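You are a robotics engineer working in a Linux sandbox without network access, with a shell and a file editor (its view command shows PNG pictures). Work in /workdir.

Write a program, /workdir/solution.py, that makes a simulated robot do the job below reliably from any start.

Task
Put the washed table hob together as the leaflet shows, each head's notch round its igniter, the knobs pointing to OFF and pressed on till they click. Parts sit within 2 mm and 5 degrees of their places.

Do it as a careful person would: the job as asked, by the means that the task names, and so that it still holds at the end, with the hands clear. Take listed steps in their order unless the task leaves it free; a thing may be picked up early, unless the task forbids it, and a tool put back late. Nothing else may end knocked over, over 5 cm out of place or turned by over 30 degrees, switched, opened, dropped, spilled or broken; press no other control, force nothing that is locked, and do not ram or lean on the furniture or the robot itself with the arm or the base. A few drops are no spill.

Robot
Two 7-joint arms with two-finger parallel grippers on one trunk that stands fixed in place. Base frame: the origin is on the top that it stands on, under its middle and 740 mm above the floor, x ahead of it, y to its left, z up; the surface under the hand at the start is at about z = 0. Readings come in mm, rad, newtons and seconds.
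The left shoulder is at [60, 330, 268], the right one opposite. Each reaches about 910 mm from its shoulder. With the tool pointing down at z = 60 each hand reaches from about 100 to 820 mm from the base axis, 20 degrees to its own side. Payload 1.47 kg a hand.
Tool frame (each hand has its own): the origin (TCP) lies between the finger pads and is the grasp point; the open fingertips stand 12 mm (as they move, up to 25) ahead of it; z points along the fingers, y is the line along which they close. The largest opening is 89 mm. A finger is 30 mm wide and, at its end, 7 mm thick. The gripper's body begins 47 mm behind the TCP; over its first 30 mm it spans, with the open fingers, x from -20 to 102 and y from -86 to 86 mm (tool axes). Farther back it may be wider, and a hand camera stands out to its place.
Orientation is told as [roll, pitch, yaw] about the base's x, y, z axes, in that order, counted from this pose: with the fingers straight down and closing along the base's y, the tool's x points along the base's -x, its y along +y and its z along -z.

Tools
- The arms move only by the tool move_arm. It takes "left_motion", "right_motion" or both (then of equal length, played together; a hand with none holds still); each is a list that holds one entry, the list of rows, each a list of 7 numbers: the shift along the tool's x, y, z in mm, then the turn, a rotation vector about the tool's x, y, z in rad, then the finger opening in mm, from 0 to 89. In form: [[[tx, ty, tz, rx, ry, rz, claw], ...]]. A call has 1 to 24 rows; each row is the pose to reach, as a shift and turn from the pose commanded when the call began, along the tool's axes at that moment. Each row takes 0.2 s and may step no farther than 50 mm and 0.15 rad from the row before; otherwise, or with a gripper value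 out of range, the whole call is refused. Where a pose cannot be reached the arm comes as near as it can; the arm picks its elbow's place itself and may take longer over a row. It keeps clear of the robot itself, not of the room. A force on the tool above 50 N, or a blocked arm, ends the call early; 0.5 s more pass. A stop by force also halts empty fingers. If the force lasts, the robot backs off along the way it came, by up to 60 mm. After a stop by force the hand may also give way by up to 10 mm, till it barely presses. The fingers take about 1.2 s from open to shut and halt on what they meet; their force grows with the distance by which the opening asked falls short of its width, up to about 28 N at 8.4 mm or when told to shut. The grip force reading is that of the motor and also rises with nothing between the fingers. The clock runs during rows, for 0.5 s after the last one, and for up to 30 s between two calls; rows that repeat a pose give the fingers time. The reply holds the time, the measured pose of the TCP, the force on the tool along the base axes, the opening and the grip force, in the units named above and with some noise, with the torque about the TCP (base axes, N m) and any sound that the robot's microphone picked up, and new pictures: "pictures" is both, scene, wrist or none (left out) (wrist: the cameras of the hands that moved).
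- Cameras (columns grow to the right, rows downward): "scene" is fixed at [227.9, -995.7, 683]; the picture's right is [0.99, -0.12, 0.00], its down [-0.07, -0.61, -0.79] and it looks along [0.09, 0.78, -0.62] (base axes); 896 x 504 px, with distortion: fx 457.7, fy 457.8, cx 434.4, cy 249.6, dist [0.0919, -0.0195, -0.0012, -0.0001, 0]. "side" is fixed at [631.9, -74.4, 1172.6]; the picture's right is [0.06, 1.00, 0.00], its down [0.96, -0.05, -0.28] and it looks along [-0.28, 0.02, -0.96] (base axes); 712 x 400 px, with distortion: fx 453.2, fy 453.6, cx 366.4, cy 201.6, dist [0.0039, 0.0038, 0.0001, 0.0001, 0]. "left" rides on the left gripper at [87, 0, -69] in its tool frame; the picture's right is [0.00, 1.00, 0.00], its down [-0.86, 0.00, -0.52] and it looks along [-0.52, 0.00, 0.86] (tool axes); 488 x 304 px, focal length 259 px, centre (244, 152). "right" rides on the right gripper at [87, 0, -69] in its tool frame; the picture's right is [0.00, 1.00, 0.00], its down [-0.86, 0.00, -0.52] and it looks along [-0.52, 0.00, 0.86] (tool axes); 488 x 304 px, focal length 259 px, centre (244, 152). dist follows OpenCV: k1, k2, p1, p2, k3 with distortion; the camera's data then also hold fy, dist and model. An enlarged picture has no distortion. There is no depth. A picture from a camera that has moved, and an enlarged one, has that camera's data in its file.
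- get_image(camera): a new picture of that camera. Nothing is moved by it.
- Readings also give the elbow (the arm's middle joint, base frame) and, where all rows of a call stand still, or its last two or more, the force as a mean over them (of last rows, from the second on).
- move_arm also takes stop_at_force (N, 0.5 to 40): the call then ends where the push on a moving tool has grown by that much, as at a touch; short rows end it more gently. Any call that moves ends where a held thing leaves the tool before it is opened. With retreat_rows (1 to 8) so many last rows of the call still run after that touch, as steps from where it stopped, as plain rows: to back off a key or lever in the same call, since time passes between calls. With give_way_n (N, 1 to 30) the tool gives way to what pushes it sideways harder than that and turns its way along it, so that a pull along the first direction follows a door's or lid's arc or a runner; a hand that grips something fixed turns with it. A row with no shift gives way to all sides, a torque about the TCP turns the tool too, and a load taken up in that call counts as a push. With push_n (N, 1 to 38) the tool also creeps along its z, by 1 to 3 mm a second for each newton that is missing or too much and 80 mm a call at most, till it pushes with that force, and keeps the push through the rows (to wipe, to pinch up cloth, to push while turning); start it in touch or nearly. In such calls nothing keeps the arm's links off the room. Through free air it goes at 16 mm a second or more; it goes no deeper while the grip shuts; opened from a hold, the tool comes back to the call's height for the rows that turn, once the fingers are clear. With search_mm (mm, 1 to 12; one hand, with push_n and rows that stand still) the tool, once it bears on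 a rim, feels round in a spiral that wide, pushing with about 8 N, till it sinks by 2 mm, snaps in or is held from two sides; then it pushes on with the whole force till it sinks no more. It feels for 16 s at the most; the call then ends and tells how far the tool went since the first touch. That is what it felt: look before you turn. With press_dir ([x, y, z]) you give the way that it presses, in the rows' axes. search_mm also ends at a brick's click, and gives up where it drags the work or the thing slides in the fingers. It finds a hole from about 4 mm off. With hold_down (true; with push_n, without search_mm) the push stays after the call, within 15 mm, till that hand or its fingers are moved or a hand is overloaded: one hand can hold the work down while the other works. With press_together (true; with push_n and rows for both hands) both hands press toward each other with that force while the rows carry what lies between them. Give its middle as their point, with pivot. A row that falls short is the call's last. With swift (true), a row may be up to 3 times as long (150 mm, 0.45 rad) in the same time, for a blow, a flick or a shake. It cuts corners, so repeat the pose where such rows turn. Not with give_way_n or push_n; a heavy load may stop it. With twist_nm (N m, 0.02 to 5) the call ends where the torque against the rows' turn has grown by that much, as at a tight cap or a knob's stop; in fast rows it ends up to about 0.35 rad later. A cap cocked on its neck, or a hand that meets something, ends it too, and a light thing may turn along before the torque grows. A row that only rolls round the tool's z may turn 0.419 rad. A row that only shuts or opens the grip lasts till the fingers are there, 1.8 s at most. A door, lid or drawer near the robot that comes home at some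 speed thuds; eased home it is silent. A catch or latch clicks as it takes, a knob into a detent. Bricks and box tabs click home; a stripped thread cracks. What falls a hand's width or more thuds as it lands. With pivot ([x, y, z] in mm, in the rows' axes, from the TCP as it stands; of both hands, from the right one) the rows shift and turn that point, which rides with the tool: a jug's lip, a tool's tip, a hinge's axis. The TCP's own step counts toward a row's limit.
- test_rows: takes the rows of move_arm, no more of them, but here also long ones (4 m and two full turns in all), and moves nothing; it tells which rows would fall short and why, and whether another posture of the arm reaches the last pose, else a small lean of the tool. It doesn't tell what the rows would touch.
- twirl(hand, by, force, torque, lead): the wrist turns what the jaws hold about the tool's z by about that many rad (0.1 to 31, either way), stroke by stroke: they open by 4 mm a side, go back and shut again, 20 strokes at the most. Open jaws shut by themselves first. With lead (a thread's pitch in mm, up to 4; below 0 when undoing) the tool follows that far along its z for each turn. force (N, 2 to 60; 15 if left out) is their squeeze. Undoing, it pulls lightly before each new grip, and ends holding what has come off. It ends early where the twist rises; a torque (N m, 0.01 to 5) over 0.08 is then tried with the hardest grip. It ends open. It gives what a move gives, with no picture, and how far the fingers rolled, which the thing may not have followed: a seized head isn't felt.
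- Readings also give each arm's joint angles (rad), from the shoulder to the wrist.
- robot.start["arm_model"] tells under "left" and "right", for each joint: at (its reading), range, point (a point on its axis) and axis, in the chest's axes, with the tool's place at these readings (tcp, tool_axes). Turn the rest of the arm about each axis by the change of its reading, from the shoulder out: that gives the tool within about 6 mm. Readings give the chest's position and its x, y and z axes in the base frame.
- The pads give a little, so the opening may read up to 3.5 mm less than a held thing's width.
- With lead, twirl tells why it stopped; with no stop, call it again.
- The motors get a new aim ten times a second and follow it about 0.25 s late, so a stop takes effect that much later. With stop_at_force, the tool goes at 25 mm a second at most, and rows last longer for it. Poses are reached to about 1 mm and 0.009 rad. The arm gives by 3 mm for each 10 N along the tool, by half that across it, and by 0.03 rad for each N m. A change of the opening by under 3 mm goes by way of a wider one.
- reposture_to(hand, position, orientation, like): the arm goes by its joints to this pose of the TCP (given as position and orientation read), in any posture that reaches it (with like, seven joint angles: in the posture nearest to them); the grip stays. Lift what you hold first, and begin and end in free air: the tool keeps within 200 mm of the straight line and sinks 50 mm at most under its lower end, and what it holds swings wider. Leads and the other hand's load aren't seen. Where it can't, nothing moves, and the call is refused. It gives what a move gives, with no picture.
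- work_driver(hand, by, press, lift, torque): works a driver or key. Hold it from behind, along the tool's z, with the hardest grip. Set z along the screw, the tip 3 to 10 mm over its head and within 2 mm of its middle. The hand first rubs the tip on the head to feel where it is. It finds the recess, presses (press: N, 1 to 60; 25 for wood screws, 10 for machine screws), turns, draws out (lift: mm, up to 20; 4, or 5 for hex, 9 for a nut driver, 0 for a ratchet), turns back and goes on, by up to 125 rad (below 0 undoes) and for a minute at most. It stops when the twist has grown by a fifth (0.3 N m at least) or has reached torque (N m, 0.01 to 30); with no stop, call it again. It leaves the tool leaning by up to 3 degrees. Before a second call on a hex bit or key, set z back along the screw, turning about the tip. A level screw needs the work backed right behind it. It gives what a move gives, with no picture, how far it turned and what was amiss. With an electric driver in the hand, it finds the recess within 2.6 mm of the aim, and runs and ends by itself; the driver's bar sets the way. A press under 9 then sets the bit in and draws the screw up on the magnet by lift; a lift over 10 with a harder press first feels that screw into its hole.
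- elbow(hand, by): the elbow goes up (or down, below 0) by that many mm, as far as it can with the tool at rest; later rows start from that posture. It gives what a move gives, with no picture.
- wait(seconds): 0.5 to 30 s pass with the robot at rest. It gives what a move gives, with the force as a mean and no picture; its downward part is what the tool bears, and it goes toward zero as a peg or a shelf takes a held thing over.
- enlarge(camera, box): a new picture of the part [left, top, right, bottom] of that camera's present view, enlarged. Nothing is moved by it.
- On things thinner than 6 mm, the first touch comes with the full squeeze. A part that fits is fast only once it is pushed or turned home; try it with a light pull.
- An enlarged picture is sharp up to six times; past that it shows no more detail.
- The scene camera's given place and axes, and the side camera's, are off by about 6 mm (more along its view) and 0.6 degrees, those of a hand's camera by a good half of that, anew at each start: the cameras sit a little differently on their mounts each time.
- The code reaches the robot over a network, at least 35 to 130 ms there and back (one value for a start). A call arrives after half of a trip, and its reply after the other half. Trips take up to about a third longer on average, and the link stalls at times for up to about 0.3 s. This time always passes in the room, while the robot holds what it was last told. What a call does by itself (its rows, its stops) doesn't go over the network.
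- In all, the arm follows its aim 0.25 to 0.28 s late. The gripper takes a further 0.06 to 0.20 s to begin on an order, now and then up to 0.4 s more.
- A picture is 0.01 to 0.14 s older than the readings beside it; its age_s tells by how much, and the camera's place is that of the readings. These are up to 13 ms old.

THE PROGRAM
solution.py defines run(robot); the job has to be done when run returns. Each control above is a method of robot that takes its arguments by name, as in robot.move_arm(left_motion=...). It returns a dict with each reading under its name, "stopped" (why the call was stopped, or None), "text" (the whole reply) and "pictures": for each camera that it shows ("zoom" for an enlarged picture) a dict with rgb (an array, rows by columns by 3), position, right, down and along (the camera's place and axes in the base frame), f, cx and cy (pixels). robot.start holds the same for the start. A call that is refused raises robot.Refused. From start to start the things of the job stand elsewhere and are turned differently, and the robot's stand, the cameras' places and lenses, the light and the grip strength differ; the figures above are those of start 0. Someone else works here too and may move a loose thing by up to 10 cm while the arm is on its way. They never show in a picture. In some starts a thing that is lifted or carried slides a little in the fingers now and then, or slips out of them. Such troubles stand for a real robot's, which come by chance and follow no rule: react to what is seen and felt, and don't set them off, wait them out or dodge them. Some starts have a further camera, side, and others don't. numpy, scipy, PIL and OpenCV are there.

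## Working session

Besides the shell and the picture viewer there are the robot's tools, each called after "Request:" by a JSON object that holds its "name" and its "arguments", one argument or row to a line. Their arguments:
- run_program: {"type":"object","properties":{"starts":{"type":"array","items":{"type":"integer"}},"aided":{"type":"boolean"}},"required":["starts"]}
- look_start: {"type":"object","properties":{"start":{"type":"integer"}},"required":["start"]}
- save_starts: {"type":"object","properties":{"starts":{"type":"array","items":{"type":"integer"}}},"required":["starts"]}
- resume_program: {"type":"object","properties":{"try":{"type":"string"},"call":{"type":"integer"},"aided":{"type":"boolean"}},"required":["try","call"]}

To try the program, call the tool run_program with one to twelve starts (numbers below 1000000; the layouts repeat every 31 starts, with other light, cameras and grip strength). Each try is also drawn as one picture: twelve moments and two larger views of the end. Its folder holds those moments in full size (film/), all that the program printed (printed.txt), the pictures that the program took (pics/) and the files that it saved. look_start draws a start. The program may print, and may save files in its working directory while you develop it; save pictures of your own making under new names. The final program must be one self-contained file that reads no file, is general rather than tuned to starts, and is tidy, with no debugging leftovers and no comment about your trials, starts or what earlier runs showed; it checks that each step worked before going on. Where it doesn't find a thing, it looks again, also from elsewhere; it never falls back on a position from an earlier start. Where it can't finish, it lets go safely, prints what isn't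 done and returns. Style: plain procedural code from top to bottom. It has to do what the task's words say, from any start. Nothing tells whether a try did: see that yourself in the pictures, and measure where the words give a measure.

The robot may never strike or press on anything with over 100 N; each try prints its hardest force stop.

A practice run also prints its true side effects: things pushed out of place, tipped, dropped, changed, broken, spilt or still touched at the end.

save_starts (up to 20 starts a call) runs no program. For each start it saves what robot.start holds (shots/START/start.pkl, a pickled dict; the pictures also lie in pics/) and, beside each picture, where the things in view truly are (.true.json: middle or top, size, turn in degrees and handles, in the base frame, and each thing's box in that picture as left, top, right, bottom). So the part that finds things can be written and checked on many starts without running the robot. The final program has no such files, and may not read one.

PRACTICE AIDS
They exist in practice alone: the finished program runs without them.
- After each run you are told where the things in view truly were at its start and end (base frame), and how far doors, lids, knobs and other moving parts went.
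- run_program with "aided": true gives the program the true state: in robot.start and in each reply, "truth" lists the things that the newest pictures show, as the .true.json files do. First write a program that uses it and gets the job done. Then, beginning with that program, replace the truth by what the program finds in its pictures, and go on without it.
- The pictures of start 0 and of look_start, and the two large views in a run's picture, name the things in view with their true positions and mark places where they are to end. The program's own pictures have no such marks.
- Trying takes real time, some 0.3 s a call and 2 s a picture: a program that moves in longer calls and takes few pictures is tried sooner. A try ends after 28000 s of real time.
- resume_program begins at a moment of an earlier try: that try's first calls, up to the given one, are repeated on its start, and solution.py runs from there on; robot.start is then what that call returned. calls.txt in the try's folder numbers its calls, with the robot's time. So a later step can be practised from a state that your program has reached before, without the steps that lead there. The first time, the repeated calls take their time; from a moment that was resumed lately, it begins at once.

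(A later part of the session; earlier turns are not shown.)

```bash
cd /workdir; cat src/f_room.py src/g_survey.py
```

```text
# ---------------------------------------------------------------- the room
# What stands in the way is kept as a map of heights.

CELL = 2.5
MAP_CORNER = np.array([-400.0, -1100.0])
TALL = 2000.0


def disc(x, y, radius):
    return hoop(radius, 0, (x, y), 24)[:, :2]


def slab(where, x_from, x_to, half_y):
    corners = [(x_from, -half_y, 0), (x_to, -half_y, 0), (x_to, half_y, 0), (x_from, half_y, 0)]
    return placed(where, np.array(corners))[:, :2]


def solids(form, where):
    """Heights and outlines of the tubes and blocks of an upright shape."""
    for x, y, inner, outer, _, top in form.tubes:
        x, y, z = placed(where, np.array([(x, y, top)]))[0]
        yield z, [disc(x, y, radius) for radius in (outer, inner) if radius > 0]
    for inside, low, high in form.blocks:
        yield where[2, 3] + high[2], [slab(where @ inside, low[0], high[0], high[1])]


def obstacles(world, without, fine):
    """Heights and outlines of all known things but the parts in without; parts count as solid unless fine."""
    things = [(60, disc(0, 0, 53)), (100, slab(pose(), -115, 73, 29)), (TALL, slab(pose(), -300, 18, 19))]
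    for arm in world.arms:
        things += [(15, disc(*arm.shoulder[:2], 64)), (TALL, disc(*arm.shoulder[:2], 52)),
                   (70, slab(pose(arm.shoulder), -100, 0, 35))]
    standing = [part for part in world.parts if part.where is not None]
    if world.leaflet is None:
        things.append((270, slab(pose(), 480, 1000, 1100)))
    else:
        things += [(1.37 * (x + 108), slab(world.leaflet, x, 96, 210)) for x in range(-96, 96, 12)]
        wall = max([slab(world.leaflet, -96, 96, 210)[:, 0].max()] + [part.where[0, 3] + 62 for part in standing])
        things.append((TALL, slab(pose(), wall, 1000, 1100)))
    if world.hob is not None:
        things += [(PLATE_Z, slab(world.hob, -175, 175, 115)), (39, slab(world.hob @ pose((0, 115, 0)), 112, 128, 24))]
    things = [(height, [corners]) for height, corners in things]
    if world.hob is not None:
        things += solids(hob_shape(), world.hob)
    for part in standing:
        if any(part is other for other in without):
            continue
        if fine and tilt(part.where) < 5 * DEG:
            things += solids(part.form, part.where)
        else:
            points = placed(part.where, outline(part.form))
            things.append((points[:, 2].max(), [cv2.convexHull(points[:, :2].astype(np.float32))[:, 0]]))
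    return things


def outline(form):
    """Points on the cylinder that encloses a part."""
    return np.vstack([hoop(form.radius, z, count=16)[:, :3] for z in (0, form.height)] + [np.zeros(3)])


def height_maps(world, margins, without=(), fine=False):
    """Maps on which everything is wider by each of the margins."""
    heights = np.zeros((int(2200 / CELL), int(1400 / CELL)), np.float32)
    for height, outlines in sorted(obstacles(world, without, fine), key=lambda thing: thing[0]):
        cv2.fillPoly(heights, [np.rint((corners - MAP_CORNER) / CELL).astype(np.int32) for corners in outlines], float(height))
    sizes = [2 * int(round(margin / CELL)) + 1 for margin in margins]
    return [cv2.dilate(heights, cv2.getStructuringElement(cv2.MORPH_ELLIPSE, (size, size))) for size in sizes]


def intrusion(heights, tools, points):
    """For each tool pose, how far it would have to rise for the points to clear the map."""
    points = placed(tools, points)
    return (pick_pixels(heights, (points[..., :2] - MAP_CORNER) / CELL) - points[..., 2]).max(-1)


def hand_points(opening):
    """Points on the fingers, the gripper's body, its camera and the wrist, in the tool frame."""
    finger = finger_points(opening)
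    wrist = [hoop(52, z, count=12)[:, :3] for z in (-120, -180, -240, -300)]
    return np.vstack([finger, finger * (1, -1, 1), lattice(span(38, 19), span(52, 26), [-40]),
                      lattice([58, 80, 105], span(30, 30), [-43]), lattice([-60], span(30, 30), [-66]), *wrist])


def roll_of(arm, tools):
    """The tool's heading counted from the line out of the shoulder; the wrist cannot pass through 0."""
    out = tools[..., :3, 3] - 250 * tools[..., :3, 2] - arm.shoulder
    return (heading(tools) - np.arctan2(out[..., 1], out[..., 0])) % TURN


def wrist_roll(arm):
    return np.pi + arm.side * arm.joints[6]


def column_gap(arm, tools):
    """For each tool pose, how near the hand comes to the axis of either arm's column."""
    points = placed(tools, np.vstack([lattice([-20, 40, 102], span(86, 43), [-47, -77]),
                                      lattice(span(15, 15), span(44, 44), [10]), hoop(45, -180, count=8)[:, :3]]))
    return np.hypot(points[..., 0] - arm.shoulder[0], abs(points[..., 1]) - abs(arm.shoulder[1])).min(-1)


def strain(arm, tools):
    """A cost for each tool pose: 0 where the arm is at ease, infinite where it cannot get."""
    axis = tools[..., :3, 2]
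    flange = tools[..., :3, 3] - 250 * axis - arm.shoulder
    out = flange * (1, 1, 0)
    spread = np.linalg.norm(out, axis=-1)
    out -= (out * axis).sum(-1, keepdims=True) * axis
    stretch = np.linalg.norm(flange - 76 * out / np.linalg.norm(out, axis=-1, keepdims=True), axis=-1)
    roll, gap = abs(roll_of(arm, tools) - np.pi), column_gap(arm, tools)
    neighbour = np.hypot(flange[..., 0], flange[..., 1] + 2 * arm.shoulder[1])
    cost = 0.1 * roll ** 2 + np.maximum(0, stretch - 600) / 40 + np.maximum(0, 150 - stretch) / 40
    cost += np.maximum(0, 300 - neighbour) / 60 + np.maximum(0, 88 - gap) / 10
    possible = (stretch > 113) & (stretch < 642) & (spread > 120) & (roll < 163 * DEG) & (gap > 64) & (neighbour > 180)
    return np.where(possible, cost, np.inf)


def swing(arm, start, goal, roll):
    """Poses from start to goal on an arc well clear of the shoulder, the wrist turning on from roll."""
    ends = []
    for tool in (start, goal):
        x, y = tool[:2, 3] - arm.shoulder[:2]
        bearing, yaw = np.arctan2(y, x), heading(tool)
        yaw += TURN * round(((roll_of(arm, tool) if ends else roll) + bearing - yaw) / TURN)
        lean = Rotation.from_matrix(pose(yaw=-yaw)[:3, :3] @ tool[:3, :3] @ DOWN).as_rotvec()
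        ends.append(np.r_[np.hypot(x, y), bearing, tool[2, 3], yaw, lean])
    change, (first, last) = ends[1] - ends[0], (end[0] for end in ends)
    length = np.linalg.norm([change[0], change[1] * max(first, last, 190), change[2]])
    count, poses = int(np.ceil(max(length / 30, np.linalg.norm(change[3:]) / 0.135, 1))), []
    for k in range(count + 1):
        radius, bearing, z, yaw, *lean = ends[0] + change * k / count
        radius = max(radius, min(190, first + 25 * k, last + 25 * (count - k)))
        position = (*(arm.shoulder[:2] + radius * np.array([np.cos(bearing), np.sin(bearing)])), z)
        poses.append(pose(position, yaw) @ frame((0, 0, 0), Rotation.from_rotvec(lean).as_matrix() @ DOWN))
    return np.array(poses)


def cheapest_track(places, costs):
    """One place out of each row of places, from the middle of the first row to the middle of the last."""
    lanes = np.arange(places.shape[1])
    total, choices = np.where(lanes == len(lanes) // 2, 0.0, np.inf), []
    for k in range(1, len(places)):
        length = np.linalg.norm(places[k][:, None] - places[k - 1][None], axis=2) + 1
        sums = total + np.where(length < 56, length ** 1.2 * (costs[k][:, None] + costs[k - 1][None]), np.inf)
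        choices.append(sums.argmin(1))
        total = sums.min(1)
    track = [len(lanes) // 2]
    for choice in reversed(choices):
        track.insert(0, choice[track[0]])
    return np.arange(len(places)), np.array(track)


def routes(world, arm, start, goal, opening, roll, load=None, held=None):
    """Ways from start to goal that keep the hand off everything, the best first.

    A load goes low and round other things, so that it falls only a little if it slips."""
    arc, points = swing(arm, start, goal, roll), hand_points(opening)
    along = np.gradient(arc[:, :2, 3] @ (1, 1j)) + 1e-6
    shifts = np.outer(1j * along / abs(along), span(170, 10))
    tools = np.repeat(arc[:, None], shifts.shape[1], axis=1)
    tools[..., :2, 3] += np.stack([shifts.real, shifts.imag], -1)
    if load is not None:
        points = np.vstack([points, placed(held, outline(load.form))])
    needs = [tools[..., 2, 3] + intrusion(np.maximum(heights + 20, 70) if load is None else heights + 13, tools, points)
             for heights in height_maps(world, (22, 12, 0), [load])]
    if load is None:
        needs = np.maximum(needs, tools[..., 2, 3])
    costs = needs + np.array([0, 30, 400])[:, None, None]
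    tools[..., 2, 3] = np.choose(costs.argmin(0), needs)
    costs = 1 + (costs.min(0) - (costs.min() if load else arc[:, None, 2, 3])) / (15 if load else 60)
    if load is not None:
        x, y = tools[..., 0, 3], tools[..., 1, 3]
        costs += 20 * ((x < 60) | (y < world.table[0]) | (y > world.table[1]))
    ease, ways = np.minimum(strain(arm, tools), 100), []
    for care, stiffness in ((1, 0), (8, 0.01), (1, 1)):
        poses = tools[cheapest_track(tools[..., :2, 3], costs + care * ease + stiffness * abs(shifts))]
        z = np.r_[start[2, 3], poses[:, 2, 3], goal[2, 3]]
        distance = abs(np.arange(len(z))[:, None] - np.arange(len(z)))
        poses[:, 2, 3] = (z[None] - 45 * np.maximum(distance - 1, 0)).max(1)[1:-1]
        if z.max() < 700 and not any(np.allclose(poses, other) for other in ways):
            ways.append(poses)
            way = [start]
            for where in (*poses, goal):
                if not np.allclose(where, way[-1], atol=1e-3):
                    way += straight(way[-1], where, 49)
            yield way[1:] + [goal]


def follow_route(world, arm, goal):
    held = arm.load.held if arm.load else None
    for way in routes(world, arm, arm.aim, goal, max(arm.width, arm.opening), wrist_roll(arm), arm.load, held):
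        if in_reach(arm, way):
            return move(arm, way)
    return False


def reposture(arm, goal):
    """Rises clear of everything and goes to goal by the joints, into an untwisted posture; True if it did."""
    go(arm, raised(arm.aim, max(0, 340 - arm.aim[2, 3])))
    x, y = goal[:2, 3] - arm.shoulder[:2]
    joints = [-arm.side * np.arctan2(y, x), -0.4, 0, 2.2, 0, 1.3, arm.side * (roll_of(arm, goal) - np.pi)]
    if arm.tool[2, 3] < 200:
        return False
    try:
        take_readings(arm, arm.robot.reposture_to(
            hand=arm.name, position=goal[:3, 3].tolist(), like=[float(angle) for angle in joints],
            orientation=Rotation.from_matrix(goal[:3, :3] @ DOWN).as_euler("xyz").tolist()))
    except arm.robot.Refused:
        return False
    arm.aim = arm.tool
    return apart(arm.tool, goal) < 15


def park(world, arm):
    """Takes the hand up and out to its own side and untwists the arm; True if it is there."""
    if not arm.parked:
        goal = tool_pose(arm.shoulder + (0, 310 * arm.side, 92), -90 * DEG * arm.side)
        arrived = follow_route(world, arm, goal)
        arm.parked = (arrived and abs(arm.joints[2]) < 0.9) or reposture(arm, goal) or arrived
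    return arm.parked


def make_room(world, arm):
    return all(park(world, other) for other in world.arms if other is not arm)


def travel(world, arm, goal, opening=None):
    """Brings the tool to goal, with the other arm out of the way; True if it got there."""
    if opening is not None:
        arm.opening = float(min(opening, 89.0))
    return make_room(world, arm) and follow_route(world, arm, goal)


def look_at(world, arm, point, distance, leans=(0, 15, -15, 31), roll=np.pi):
    """Brings the camera to that distance from a point and faces it; True if it got there."""
    yaws, leans = lattice(np.arange(0, 360, 10) * DEG, np.array(leans) * DEG).T
    tools = np.array([tool_pose((0, 0, 0), yaw, lean) for yaw, lean in zip(yaws, leans)])
    cameras = tools @ arm.mount
    tools[:, :3, 3] = point - distance * cameras[:, :3, 2] - cameras[:, :3, 3]
    cost = 0.3 * strain(arm, tools) + abs(roll_of(arm, tools) - roll) + 0.6 * (np.arange(len(tools)) % (len(tools) // 36))
    cost[intrusion(np.maximum(height_maps(world, [22])[0] + 20, 70), tools, hand_points(89)) > 0] = np.inf
    for _ in range(3):
        best = cost.argmin()
        if np.isfinite(cost[best]) and travel(world, arm, tools[best], 89):
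            return True
        cost[abs(wrapped(yaws - yaws[best])) < 35 * DEG] = np.inf
    return False
# ------------------------------------------------------------------ survey

# Where an arm looks down from: distance and bearing from its shoulder, camera height.
FIRST_LOOKS = ((410, -50, 540), (410, 5, 540), (400, 60, 520))
MORE_LOOKS = ((260, -85, 480), (270, -20, 480), (260, 100, 480), (520, -25, 480), (520, 30, 480), (260, 40, 480))

# From where a camera looks at the hob to be calibrated: wrist roll and distance.
STATIONS = ((70, 250), (110, 140), (150, 140), (210, 250), (250, 140), (290, 140),
            (250, 250), (180, 140), (120, 140), (90, 250))


def look_down(world, arm, looks):
    """Pictures of the table from those of the places that the arm can reach."""
    for distance, bearing, height in looks:
        point = arm.shoulder * (1, 1, 0) + distance * pose(yaw=bearing * DEG * arm.side)[:3, 0]
        if look_at(world, arm, point, height, (31, 20)):
            yield shoot(arm)


def calibrate(world):
    """Measures the hob and the true mounts of both hand cameras together; True if the pictures agree."""
    form, close = hob_shape(), []
    for arm in world.arms:
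        wide = []
        for size, (roll, distance) in zip(list(SEATS) * 5, STATIONS):
            seat, spindle = (placed(world.hob, np.array([(*spots[size], 70.0)]))[0] for spots in (SEATS, SPINDLES))
            far = distance > 200
            if len(wide) < 6 and look_at(world, arm, (seat + spindle) / 2 if far else seat, distance, roll=roll * DEG):
                wide.append(shoot(arm))
                close += [shoot_close(arm, seat, 42)] + ([shoot_close(arm, spindle, 32)] if far else [])
        if len(wide) < 2:
            return False
        adjust(world, form, [arm], wide, (12, 8, 5, 3, 2, 1.5))
        arm.calibrated = True
    return adjust(world, form, world.arms, close, (3, 2, 1.2, 0.7, 0.5)) > 0.45


def adjust(world, form, arms, shots, reaches):
    """Shifts the hob's pose and these arms' camera mounts so that the shots fit best; gives the quality."""
    first = {arm.name: 3 + 6 * k for k, arm in enumerate(arms)}

    def hob_for(values):
        return world.hob @ pose((values[0], values[1], 0), values[2])

    def pose_for(values, view):
        return view.camera @ between(view.camera @ twist(values[first[view.arm.name]:]), hob_for(values))

    spread = (8, 8, 0.04) + (5, 5, 5, 0.008, 0.008, 0.008) * len(arms)
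    values, quality = align(form, [make_view(shot) for shot in shots], pose_for, spread, reaches)
    world.hob = hob_for(values)
    for arm in arms:
        arm.mount = arm.mount @ twist(values[first[arm.name]:])
    return quality


def note_parts(world, shots):
    """Gives every loose part that the shots show its place, on the table or on the hob's plate."""
    loose = [part for part in world.parts if not part.done and part.held is None]
    forms = list({id(part.form): part.form for part in loose}.values())
    seen = []
    for view in map(make_view, shots):
        seen += [one for one in sightings(view, forms, world.leaflet) if not over_hob(world, one.where, -10)]
        if any(part.lifts for part in loose):
            seen += [one for one in sightings(view, [part.form for part in loose if part.lifts], None, PLATE_Z)
                     if over_hob(world, one.where, 0)
                     and all(apart(one.where, world.hob @ pose((*spot, 0))) > 14 for spot in SEATS.values())]
    seen = [one for one in pooled(seen) if one.weight > 0.55
            and sum(form is one.form and apart(one.where, place) < 15 for form, place in world.empty) < 2
            and not any(part.done and part.form is one.form and apart(one.where, part.where) < 25 for part in world.parts)]
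    for form in forms:
        takers = [part for part in loose if part.form is form]
        for one in [one for one in seen if one.form is form][:len(takers)]:
            part = min(takers, key=lambda part: 150 if part.where is None else apart(part.where, one.where))
            takers = [other for other in takers if other is not part]
            if part.where is None or (one.weight > 0.65 and 12 < apart(part.where, one.where) < 150):
                part.where = one.where


def stack_at(world, where):
    """The parts that are at that place, from the bottom up."""
    return [part for part in world.parts if part.where is not None and apart(part.where, where) < 15]


def over_hob(world, where, margin):
    x, y = between(world.hob, where)[:2, 3]
    return abs(x) < 175 + margin and abs(y) < 115 + margin


def survey(world):
    """Finds the hob, the leaflet and the parts, and calibrates the cameras; False if the hob isn't found."""
    shots = []
    for looks in (FIRST_LOOKS, MORE_LOOKS):
        for arm in world.arms:
            new = list(look_down(world, arm, looks))
            if new and looks is FIRST_LOOKS:
                arm.tint = wood_tint([make_view(shot) for shot in new])
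            shots += new
        views = [make_view(shot) for shot in shots]
        if world.leaflet is None:
            world.leaflet = find_leaflet(views)
        if world.hob is None:
            world.hob = find_hob(views)
            if world.hob is not None and not calibrate(world):
                world.hob = None
        if world.hob is not None:
            note_parts(world, shots)
            if world.leaflet is not None and all(part.where is not None for part in world.parts):
                break
    return world.hob is not None
```

```bash
cd /workdir; cat src/g_tumbled.py src/h_plan.py
```

```text
# ------------------------------------------------------------ fallen parts

def paint_of(view, kind):
    """Which pixels have the colour of that kind of part."""
    red, green, blue = cv2.split(view.smooth)
    hue = (blue - red) / (blue + red + 10)
    wood = green[(abs(hue + 0.28) < 0.08) & (green > 0.65 * red) & (view.free > 0)]
    light = green / np.percentile(wood if wood.size > 0.15 * green.size else np.minimum(green, 150), 65)
    mask = {"dish": (hue > -0.1) & (light < 0.8),
            "head": (hue > -0.22) & (light > 0.55),
            "ring": (hue < -0.39) & (green > 0.55 * red),
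            "cap": (light < 0.45) | ((hue > -0.2) & (light < 0.9))}.get(kind, (light < 0.5) & (green > 0.6 * red))
    return mask.astype(np.float32)


def unexplained(world, view, kind):
    """The view with the edges of all known things masked out, and the kind's colour where they do not account for it."""
    free, weight = view.free.copy(), np.ones(view.free.shape, np.float32)

    def pixels_of(points):
        return project(view, points).clip(-3000, 3000).astype(np.int32)

    known = [(part.form, part.where) for part in world.parts if part.where is not None]
    for form, where in known:
        if form.kind != "support":
            cv2.fillConvexPoly(weight, cv2.convexHull(pixels_of(placed(where, form.edges[:, :3]))), 0.5)
    for form, where in known + [(hob_shape(), world.hob)]:
        for pixel in pixels_of(placed(where, edges_in_sight(form, where, view)[:, :3])).tolist():
            cv2.circle(free, pixel, 3, 0, -1)
    if world.leaflet is not None:
        cv2.fillConvexPoly(weight, cv2.convexHull(pixels_of(placed(world.leaflet, leaflet_shape().top[:, :3]))), 0.0)
    return Record(**{**vars(view), "free": free}), cv2.GaussianBlur(paint_of(view, kind) * weight, (0, 0), 1.0)


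def tilts(step, most):
    """Turns that spread the z axis evenly over all directions up to most from the vertical."""
    index = np.arange(int(TURN * (1 - np.cos(most)) / step ** 2) + 1)
    angle = np.arccos(1 - (1 - np.cos(most)) * index / index[-1])
    return [twist([0, 0, 0, a * np.cos(2.4 * k), a * np.sin(2.4 * k), 0]) for k, a in zip(index, angle)]


def resting_places(maps, spots, points):
    """The spots, each raised till the points round it rest on one of the height maps."""
    cells = ((spots[:, None] + points)[..., :2] - MAP_CORNER) / CELL
    floor, top = ((pick_pixels(heights, cells) - points[:, 2]).max(1) for heights in maps)
    places = np.vstack([np.c_[spots[:, :2], floor], np.c_[spots[:, :2], top][top > floor + 5]])
    return places[places[:, 2] < 140]


def fallen_sightings(world, form, view):
    """Poses round the middle of the picture at which it may show the part, lying any way up."""
    large, (bare, paint) = form.radius > 40, unexplained(world, view, form.kind)
    peaks = cv2.dilate(paint, np.ones((3, 3), np.uint8))
    eye, ray = view.camera[:3, 3], view.camera[:3, 2]
    near = eye - ray * eye[2] / ray[2]
    spots = near + lattice(span(260, 4), span(260, 4), [0])
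    spots = spots[pick_pixels(view.free, project(view, spots + 20 * UP)) > 0]
    maps = [height_maps(world, [0], without, True)[0] for without in (world.parts, ())]
    found = []
    for turn in tilts(9 * DEG, 75 * DEG) if large else tilts(16 * DEG, np.pi):
        turn = turn @ pose((0, 0, -form.core[1]))
        core, around = placed(turn, hoop(*form.core, count=14)[:, :3]), hoop(form.radius + 9, 0, count=10)[:, :3]
        if large:
            around = placed(turn, np.vstack([around, around * (form.circles[1][0] - 10) / (form.radius + 9)]))
        body = placed(turn, form.edges[:, :3])
        body = np.vstack([placed(turn, hoop(form.radius - 3, form.core[1] - 3, count=12)[:, :3]), body[body[:, 2].argmin()]])
        places = resting_places(maps, spots, body)
        pixels = project(view, places[:, None] + core)
        seen = pick_pixels(view.free, pixels)
        colour = (pick_pixels(peaks, pixels) * seen).sum(1) / np.maximum(seen.sum(1), 10)
        places, colour = places[colour > 0.45], colour[colour > 0.45]
        if len(places):
            colour -= pick_pixels(paint, project(view, places[:, None] + around)).mean(1)
            poses = shifted(turn, places)
            rims = rims_in_sight(form, pose(near) @ turn, view)
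            merit = edge_match([bare], rims[::len(rims) // 30], poses, 4.0) + 0.6 * colour
            merit -= 0.25 * (abs(turn[2, 2]) < 0.55 and form.kind != "knob")
            found += [Record(form=form, where=poses[k], merit=merit[k]) for k in np.argsort(-merit)[:4] if merit[k] > 0.8]
    return pooled(found)


def distinct(found, count, angle):
    """The best poses of a list of (merit, pose) that differ from each other by that angle."""
    kept = []
    for _, where in sorted(found, key=lambda pair: -pair[0]):
        if len(kept) < count and all(np.linalg.norm(untwist(between(other, where))[3:]) > angle for other in kept):
            kept.append(where)
    return kept


def trial_poses(form, guess, spins):
    """For each way that a part near guess may be turned, the stack of poses in which it may then be."""
    large = form.radius > 40
    places = core_of(form, guess) + lattice(span(12, 3), span(12, 3), span(12, 3))
    for turn in tilts(6 * DEG, 80 * DEG) if large else tilts(13 * DEG, np.pi):
        if not large or tilt(between(guess, turn)) < 25 * DEG:
            for angle in spins:
                spun = turn @ pose((0, 0, -form.core[1]), angle)
                above = places[places[:, 2] + placed(spun, form.edges[:, :3])[:, 2].min() > -3]
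                if len(above):
                    yield shifted(spun, above)


def fit_freely(form, views, start):
    where = fit(form, views, start, (3, 3, 3, 0.12, 0.12, 0.1), (3.0, 2.0))[0]
    return fit(form, views, where, (2, 2, 2, 0.06, 0.06, 0.1), (1.5, 1.0, 0.7, 0.5))


def fit_round_part(form, views, guess):
    """Poses and qualities of the ways in which the edges of a round part fit close pictures."""
    found = []
    for poses in trial_poses(form, guess, [0]):
        rims = [rims_in_sight(form, poses[0], view) for view in views]
        merit = sum(edge_match([view], some[::len(some) // 40 or 1], poses, 3.0) for view, some in zip(views, rims))
        found.append((merit.max(), poses[merit.argmax()]))
    return [fit_freely(form, views, turned_to_fit(form, views, start, 2.0)) for start in distinct(found, 8, 15 * DEG)]


def fit_knob(form, views, guess):
    """The same for a knob, which rests on its base, on the side or an end of its fin, or on its top."""
    middle, fits = middle_of(form, guess), []
    places = lattice(middle[0] + span(14, 2), middle[1] + span(14, 2), [PLATE_Z * (middle[2] > 45)])
    paints = [cv2.dilate(paint_of(view, form.kind), np.ones((7, 7), np.uint8)) for view in views]
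    for about_x, about_y in ((0, 0), (125, 0), (0, 92), (0, -92), (180, 0)):
        turn, found = twist([0, 0, 0, about_x * DEG, about_y * DEG, 0]) @ pose((0, 0, -form.height / 2)), []
        turn = raised(turn, -placed(turn, form.edges[:, :3])[:, 2].min())
        for angle in np.arange(0, TURN, 10 * DEG):
            poses, merit = shifted(pose(yaw=angle) @ turn, places), 0
            for view, paint in zip(views, paints):
                edges = edges_in_sight(form, poses[len(poses) // 2], view)[::3]
                merit += edge_match([view], edges, poses, 2.0)
                merit += 1.2 * pick_pixels(paint, project(view, placed(poses, edges[:, :3]))).mean(1)
            found.append((merit.max(), poses[merit.argmax()]))
        fits += [fit_freely(form, views, start) for start in distinct(found, 3, 15 * DEG)]
    return fits


def fit_support(form, views, guess):
    """The same for a pan support, by its outline: all its points must fall on black."""
    gaps, points, found, fits = [], form.edges[:, :3], [], []
    for view in views:
        scale = pixels_per_mm(view, guess)
        paint = cv2.morphologyEx(paint_of(view, form.kind), cv2.MORPH_CLOSE, np.ones((int(4 * scale),) * 2, np.uint8))
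        gaps.append(cv2.distanceTransform((1 - paint).astype(np.uint8), cv2.DIST_L2, 5) / scale)

    def misses(values, start):
        pixels = [project(view, placed(start @ twist(values), points)) for view in views]
        return np.concatenate([map_coordinates(gap, at.T[::-1], order=1, mode="nearest") for gap, at in zip(gaps, pixels)])

    few = points[np.linspace(0, len(points) - 1, 60).astype(int)]
    for poses in trial_poses(form, guess, np.arange(0, form.period, 5 / form.radius)):
        middle, miss = poses[len(poses) // 2], 0
        for view, gap in zip(views, gaps):
            offsets = project(view, placed(middle, few)) - project(view, middle[:3, 3])
            miss += np.minimum(pick_pixels(gap, project(view, poses[:, None, :3, 3]) + offsets), 5).mean(1)
        found.append((-miss.min(), poses[miss.argmin()]))
    for start in distinct(found, 10, 10 * DEG):
        result = least_squares(misses, np.zeros(6), args=(start,), loss="cauchy", f_scale=1.5, max_nfev=25,
                               x_scale=np.repeat([1, 1 / form.radius], 3))
        fits.append((start @ twist(result.x), np.mean(np.exp(-result.fun / 0.5))))
    return fits


def right_face_up(form, views, where):
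    """A ring or cap has the same outline either way up: the ring's slots and the cap's spigot tell which it is."""
    other = where @ twist([0, 0, 2 * form.core[1], np.pi, 0, 0])
    upright, flipped = (where, other) if where[2, 2] > 0 else (other, where)
    if form.kind == "cap":
        spigot = edge_match(views, hoop(form.radius - 12.7, 0), shifted(flipped, lattice(*[span(1, 1)] * 3)), 0.5)
        return flipped if spigot.max() > 0.4 else upright
    lights = [colours(view, upright, hoop(form.radius - 3, form.height, count=240))[0] for view in views]
    slots = [np.mean(abs(light - np.roll(light, 4))) / light.mean() for light in lights]
    return flipped if max(slots) < 0.15 else upright


def lying_pose(form, views, guess):
    """How a part near guess lies, by close pictures from two sides; None if they do not show it."""
    method, least = {"knob": (fit_knob, 0.47), "support": (fit_support, 0.72)}.get(form.kind, (fit_round_part, 0.58))
    where, quality = max(method(form, views, guess), key=lambda result: result[1], default=(None, 0))
    if quality < least:
        return None
    return right_face_up(form, views, where) if form.kind in ("ring", "cap") else where


def inspect(world, part, guess):
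    """Looks closely from two sides at what lies at guess; gives its pose if it is that part, else None."""
    form, middle, views = part.form, middle_of(part.form, guess), []
    part.where = guess
    for arm in nearest_first(world, middle):
        for roll in (130, 230):
            if len(views) < 2 and any(look_at(world, arm, middle, distance, (15, 0, 31), roll * DEG) for distance in (190, 240)):
                views.append(make_view(shoot_close(arm, middle, form.radius + 25)))
    part.where = None
    where = lying_pose(form, views, guess) if views else None
    if where is None or any(other.form is form for other in stack_at(world, where)):
        return None
    if over_hob(world, pose(middle_of(form, where)), -5) and middle_of(form, where)[2] < PLATE_Z:
        return None
    if tilt(where) < 4 * DEG and where[2, 3] < 4:
        return pose(where[:3, 3] * (1, 1, 0), heading(where))
    return where


def nearest_first(world, point):
    return sorted(world.arms, key=lambda arm: np.linalg.norm(point[:2] - arm.shoulder[:2]))


def look_round(world, point):
    """Pictures of one place from several sides."""
    near, far = nearest_first(world, point)
    for arm, roll, leans in ((near, 180, (31, 15, 0)), (near, 90, (15, 31, 0)), (near, 270, (15, 31, 0)), (far, 180, (15, 31, 0))):
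        if look_at(world, arm, point * (1, 1, 0), 360, leans, roll * DEG):
            yield shoot(arm)


def look_for(world, part):
    """Looks for a lost part round the place where it was last seen, then all over the table; True if it is found.

    A part that has been lifted may lie any way up, so it gets a close look even if it seems to stand."""
    point = part.last_seen[:3, 3]
    if part.lifts and not part.adrift:
        part.where = inspect(world, part, part.last_seen)
        if part.where is not None:
            return True
    searches = [look_round(world, point)]
    searches += [look_down(world, arm, looks) for looks in (FIRST_LOOKS, MORE_LOOKS) for arm in nearest_first(world, point)]
    for search in searches:
        shots = []
        for shot in search:
            shots.append(shot)
            note_parts(world, [shot])
            if part.where is not None:
                guess = part.where
                where = inspect(world, part, guess) if part.lifts else None
                part.where = guess if where is None else where
                return True
        seen = [one for shot in shots for one in fallen_sightings(world, part.form, make_view(shot))]
        for one in pooled(seen)[:6]:
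            part.where = inspect(world, part, one.where) if one.weight > 0.95 else None
            if part.where is not None:
                return True
    return False


# ---------------------------------------------------------------- planning

HOVER = 80.0
LIFT = 14.0
ABOVE_SEAT = 27.0
TIGHT = 7.0
LEANING = 12 * DEG


def grip(width, tips, turn, lean=0.0, shift=0.0, offset=0.0, cost=0.0):
    """A grasp: the tool's pose in the part's frame, with the fingertips' lowest corner at height tips.

    The fingers are off the part's middle by shift along their width and by offset along their closing line."""
    tool = tool_pose((shift - 12 * np.sin(lean), offset, tips + 13 * abs(np.sin(lean))), 0.0, lean)
    tool = pose(yaw=turn) @ tool @ pose((0, 0, -tip_reach(width)))
    return Record(tool=tool, width=width, opening=width + 18, cost=cost + 3 * abs(lean) + 0.3 * abs(shift))


def grips_for(form, exact):
    """The ways to hold a part; exact ones leave its marks in the camera's sight."""
    turns = np.arange(0, 360, 15) * DEG
    leans = np.array([0, -10, 10, -19, 19, -27, -36, -45]) * DEG
    if form.kind == "dish":
        return [grip(4.5, 4.5, turn, lean, offset=side * (form.radius - 1.8), cost=-6 * lean)
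                for turn in turns for side in (-1, 1) for lean in leans[leans <= 0]]
    if form.kind == "support":
        return [grip(38.2, 45.5, turn) for turn in turns[::6]]
    if form.kind == "knob":
        shifts = (0,) if exact else (0, -7, 7)
        return ([grip(11.8, 15.5, turn, 0.0, shift) for turn in turns[::12] for shift in shifts] +
                [grip(35.0, 2.5, turn, lean, shift, cost=1.5) for turn in turns for lean in leans for shift in shifts])
    if form.kind == "head":
        return [grip(2 * form.radius + 1, 9.8, turn, lean, cost=0.5 * abs(turn - np.pi) * exact)
                for turn in turns for lean in leans if not exact or abs(turn - np.pi) < 50 * DEG]
    return [grip(2 * form.radius, 2.5 if form.kind == "ring" else 6.8, turn, lean) for turn in turns for lean in leans]


def goal_of(world, part, size):
    """Where the part belongs on the hob's side of that size."""
    z, yaw = STEPS[part.form.kind]
    return world.hob @ pose((*(SPINDLES if part.form.kind == "knob" else SEATS)[size], z), yaw)


def open_goals(world, part):
    if part.form.size:
        return [goal_of(world, part, part.form.size)]
    goals = [goal_of(world, part, size) for size in SPINDLES]
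    return [goal for goal in goals if not any(other.done and apart(other.where, goal) < 20 for other in world.parts)]


def hover_over(where, hold):
    """The tool's pose from which it goes along its fingers to the grasp."""
    return where @ hold.tool @ pose((0, 0, -HOVER))


def access(arm, maps, tools, before, opening):
    """The cost of bringing the tool to each pose from the pose before it."""
    points = hand_points(opening)
    cost = strain(arm, tools) + 0.3 * strain(arm, before) + np.where(intrusion(maps[0], before, points) > 0, np.inf, 0)
    return cost + sum(np.where(intrusion(heights, tools, points) > 0, price, 0)
                      for heights, price in zip(maps, (np.inf, 6, 0.7, 0.7)))


def maps_round(world, part, where):
    return height_maps(world, (0, 5, 15, 27), [part] + stack_at(world, where), True)


def pick_cost(arm, maps, part, start, hold):
    """The cost of taking the part at start by that grip; what has failed before costs more."""
    tool = start @ hold.tool
    cost = hold.cost + 0.3 * arm.parked + float(access(arm, maps, tool, hover_over(start, hold), hold.opening))
    cost += 0.1 * abs(wrapped(heading(tool) - heading(arm.aim)))
    return cost + sum(2.0 for other, failed in part.failures
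                      if other is arm and abs(wrapped(heading(tool) - heading(failed))) < 25 * DEG)


def plans_for(world, part, start, goal, purpose):
    """All ways to take the part from start to goal, or to a pose that looks the same; the best first."""
    at_start, at_goal = maps_round(world, part, start), maps_round(world, part, goal)
    goals = np.array([goal @ pose(yaw=angle) for angle in np.arange(0, TURN - 0.01, part.form.period or 15 * DEG)])
    plans = []
    for arm in world.arms:
        for hold in grips_for(part.form, purpose == "seat"):
            cost = pick_cost(arm, at_start, part, start, hold)
            if np.isfinite(cost):
                tools = goals @ hold.tool
                costs = access(arm, at_goal, tools, raised(tools, ABOVE_SEAT), hold.opening - 5)
                costs += 0.1 * abs(roll_of(arm, tools) - roll_of(arm, start @ hold.tool))
                costs += 3.0 * part.stuck.count((arm.name, purpose))
                if np.isfinite(costs.min()):
                    plans.append(Record(arm=arm, grip=hold, goal=goals[costs.argmin()], purpose=purpose,
                                        cost=cost + costs.min()))
    return sorted(plans, key=lambda plan: plan.cost)


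def direct_plans(world, part, start):
    plans = [plan for goal in open_goals(world, part)
             for plan in plans_for(world, part, start, goal, "seat")]
    return sorted(plans, key=lambda plan: plan.cost)


def free_spots(world, part, near):
    """Bare places among the things on the table where the part can be put down, the nearest first."""
    spots = lattice(np.arange(130, 600, 35), span(700, 35))
    crowded = pick_pixels(height_maps(world, [part.form.radius + 45], [part])[0], (spots - MAP_CORNER) / CELL) > 0
    spots = spots[~crowded & (spots[:, 1] > world.table[0]) & (spots[:, 1] < world.table[1])]
    return [pose((x, y, 0)) for x, y in sorted(spots, key=lambda spot: np.linalg.norm(spot - near[:2, 3]))]


def relay_plans(world, part):
    """Ways to a place on the table from which the part can go to the hob in one move."""
    goals = open_goals(world, part)
    placers = [arm for arm in world.arms
               if any(np.linalg.norm(goal[:2, 3] - arm.shoulder[:2]) < 680 for goal in goals)]
    spots = [spot for spot in free_spots(world, part, part.where)
             if any(250 < np.linalg.norm(spot[:2, 3] - arm.shoulder[:2]) < 620 for arm in placers)]
    for spot in spots[:40:3]:
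        for angle in np.arange(0, part.form.period or 1.0, 60 * DEG):
            onward = direct_plans(world, part, spot @ pose(yaw=angle))
            for plan in plans_for(world, part, part.where, spot @ pose(yaw=angle), "relay")[:3] if onward else ():
                plan.cost = max(plan.cost, onward[0].cost)
                yield plan


def righting_grips(form, where):
    """Grips across the level diameter of a small part that lies on its side or back, each with the lean to let go at.

    Where no lean of the tool would tip the part onto its base, it is only moved to where there is more room."""
    x, y, z = core_of(form, where)
    tips = max(z - 8, placed(where, form.edges[:, :3])[:, 2].min() + 2, 2)
    for turn in np.arctan2(where[1, 2], where[0, 2]) + np.arange(0, 360, 15) * DEG:
        for lean, shift in lattice(np.array([-33, -28, -15, 0, 15, 27]) * DEG, [0, -7, 7] if form.kind == "knob" else [0]):
            hold = grip(2 * form.radius, tips, turn, lean, shift)
            hold.tool = between(where, pose((x, y, 0)) @ hold.tool)
            if abs(hold.tool[2, 1]) < 0.14:
                leans = np.arange(0, 85, 4) * DEG
                left = [tilt(tool_pose((0, 0, 0), 0, angle) @ np.linalg.inv(hold.tool)) for angle in leans]
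                tipping = min(left) < (45 if form.kind == "knob" else 73) * DEG
                hold.cost = 0.3 * abs(shift) + (2 * min(left) if tipping else 12 + abs(lean))
                yield hold, leans[np.argmin(left)] if tipping else lean


def righting_plans(world, part):
    """Ways to let a tumbled part go over a bare place, turned so far that it tips onto its base.

    The fingers then point across the arm, which keeps the wrist high."""
    at_start, (wide,) = maps_round(world, part, part.where), height_maps(world, [45], [part])
    spots = np.array(free_spots(world, part, part.where)[:80]).reshape(-1, 4, 4)[:, :3, 3]
    plans = []
    for hold, lean in righting_grips(part.form, part.where):
        tool = tool_pose((0, 0, 0), 0, lean)
        points = np.vstack([hand_points(89), placed(np.linalg.inv(hold.tool), part.form.edges[::4, :3])])
        tool = raised(tool, 4 - placed(tool, points)[:, 2].min())
        for arm in world.arms:
            cost = pick_cost(arm, at_start, part, part.where, hold)
            if np.isfinite(cost) and len(spots):
                bearings = np.arctan2(spots[:, 1] - arm.shoulder[1], spots[:, 0] - arm.shoulder[0])
                tools = np.array([pose(spot, bearing + roll) @ tool
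                                  for spot, bearing in zip(spots, bearings) for roll in (90 * DEG, 270 * DEG)])
                costs = strain(arm, tools) + 0.002 * np.linalg.norm(tools[:, :3, 3] - part.where[:3, 3], axis=1)
                costs[intrusion(wide, tools, points) > 0] = np.inf
                plans += [Record(arm=arm, grip=hold, goal=tools[k] @ np.linalg.inv(hold.tool), purpose="tip",
                                 cost=cost + costs[k]) for k in np.argsort(costs)[:9:4] if np.isfinite(costs[k])]
    return sorted(plans, key=lambda plan: plan.cost)


def reachable(world, part, plan):
    """Asks the robot whether the arm can follow the plan from where it is now."""
    arm, grasp, release = plan.arm, part.where @ plan.grip.tool, plan.goal @ plan.grip.tool
    if not make_room(world, arm):
        return False
    hover, above = hover_over(part.where, plan.grip), raised(release, ABOVE_SEAT)
    first = next(routes(world, arm, arm.aim, hover, plan.grip.opening, wrist_roll(arm)), None)
    second = next(routes(world, arm, raised(grasp, LIFT), above, plan.grip.width, roll_of(arm, hover),
                         part, np.linalg.inv(plan.grip.tool)), None)
    return bool(first and second) and in_reach(arm, [*thinned(first, 11), grasp, *thinned(second, 11), release])


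def plan_groups(world, part):
    """Roomy plans come before tight ones, and those straight to the hob before those by way of the table."""
    if tilt(part.where) < 75 * DEG:
        direct = direct_plans(world, part, part.where)
        yield (plan for plan in direct if plan.cost < TIGHT)
        yield (plan for plan in relay_plans(world, part) if plan.cost < TIGHT)
        yield (plan for plan in direct if plan.cost >= TIGHT)
        yield (plan for plan in relay_plans(world, part) if plan.cost >= TIGHT)
    if tilt(part.where) > LEANING and part.form.radius < 40:
        yield righting_plans(world, part)


def choose_plan(world, part):
    """The best plan that an arm can follow, or None."""
    for plans in plan_groups(world, part):
        refused = []
        for plan in plans:
            if len(refused) == 5:
                break
            if not any(plan.arm is other.arm and apart(plan.goal, other.goal) < 20
                       and abs(heading(between(plan.grip.tool, other.grip.tool))) < 20 * DEG for other in refused):
                if reachable(world, part, plan):
                    return plan
                if not refused and not plan.arm.parked and park(world, plan.arm) and reachable(world, part, plan):
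                    return plan
                refused.append(plan)
    return None
```

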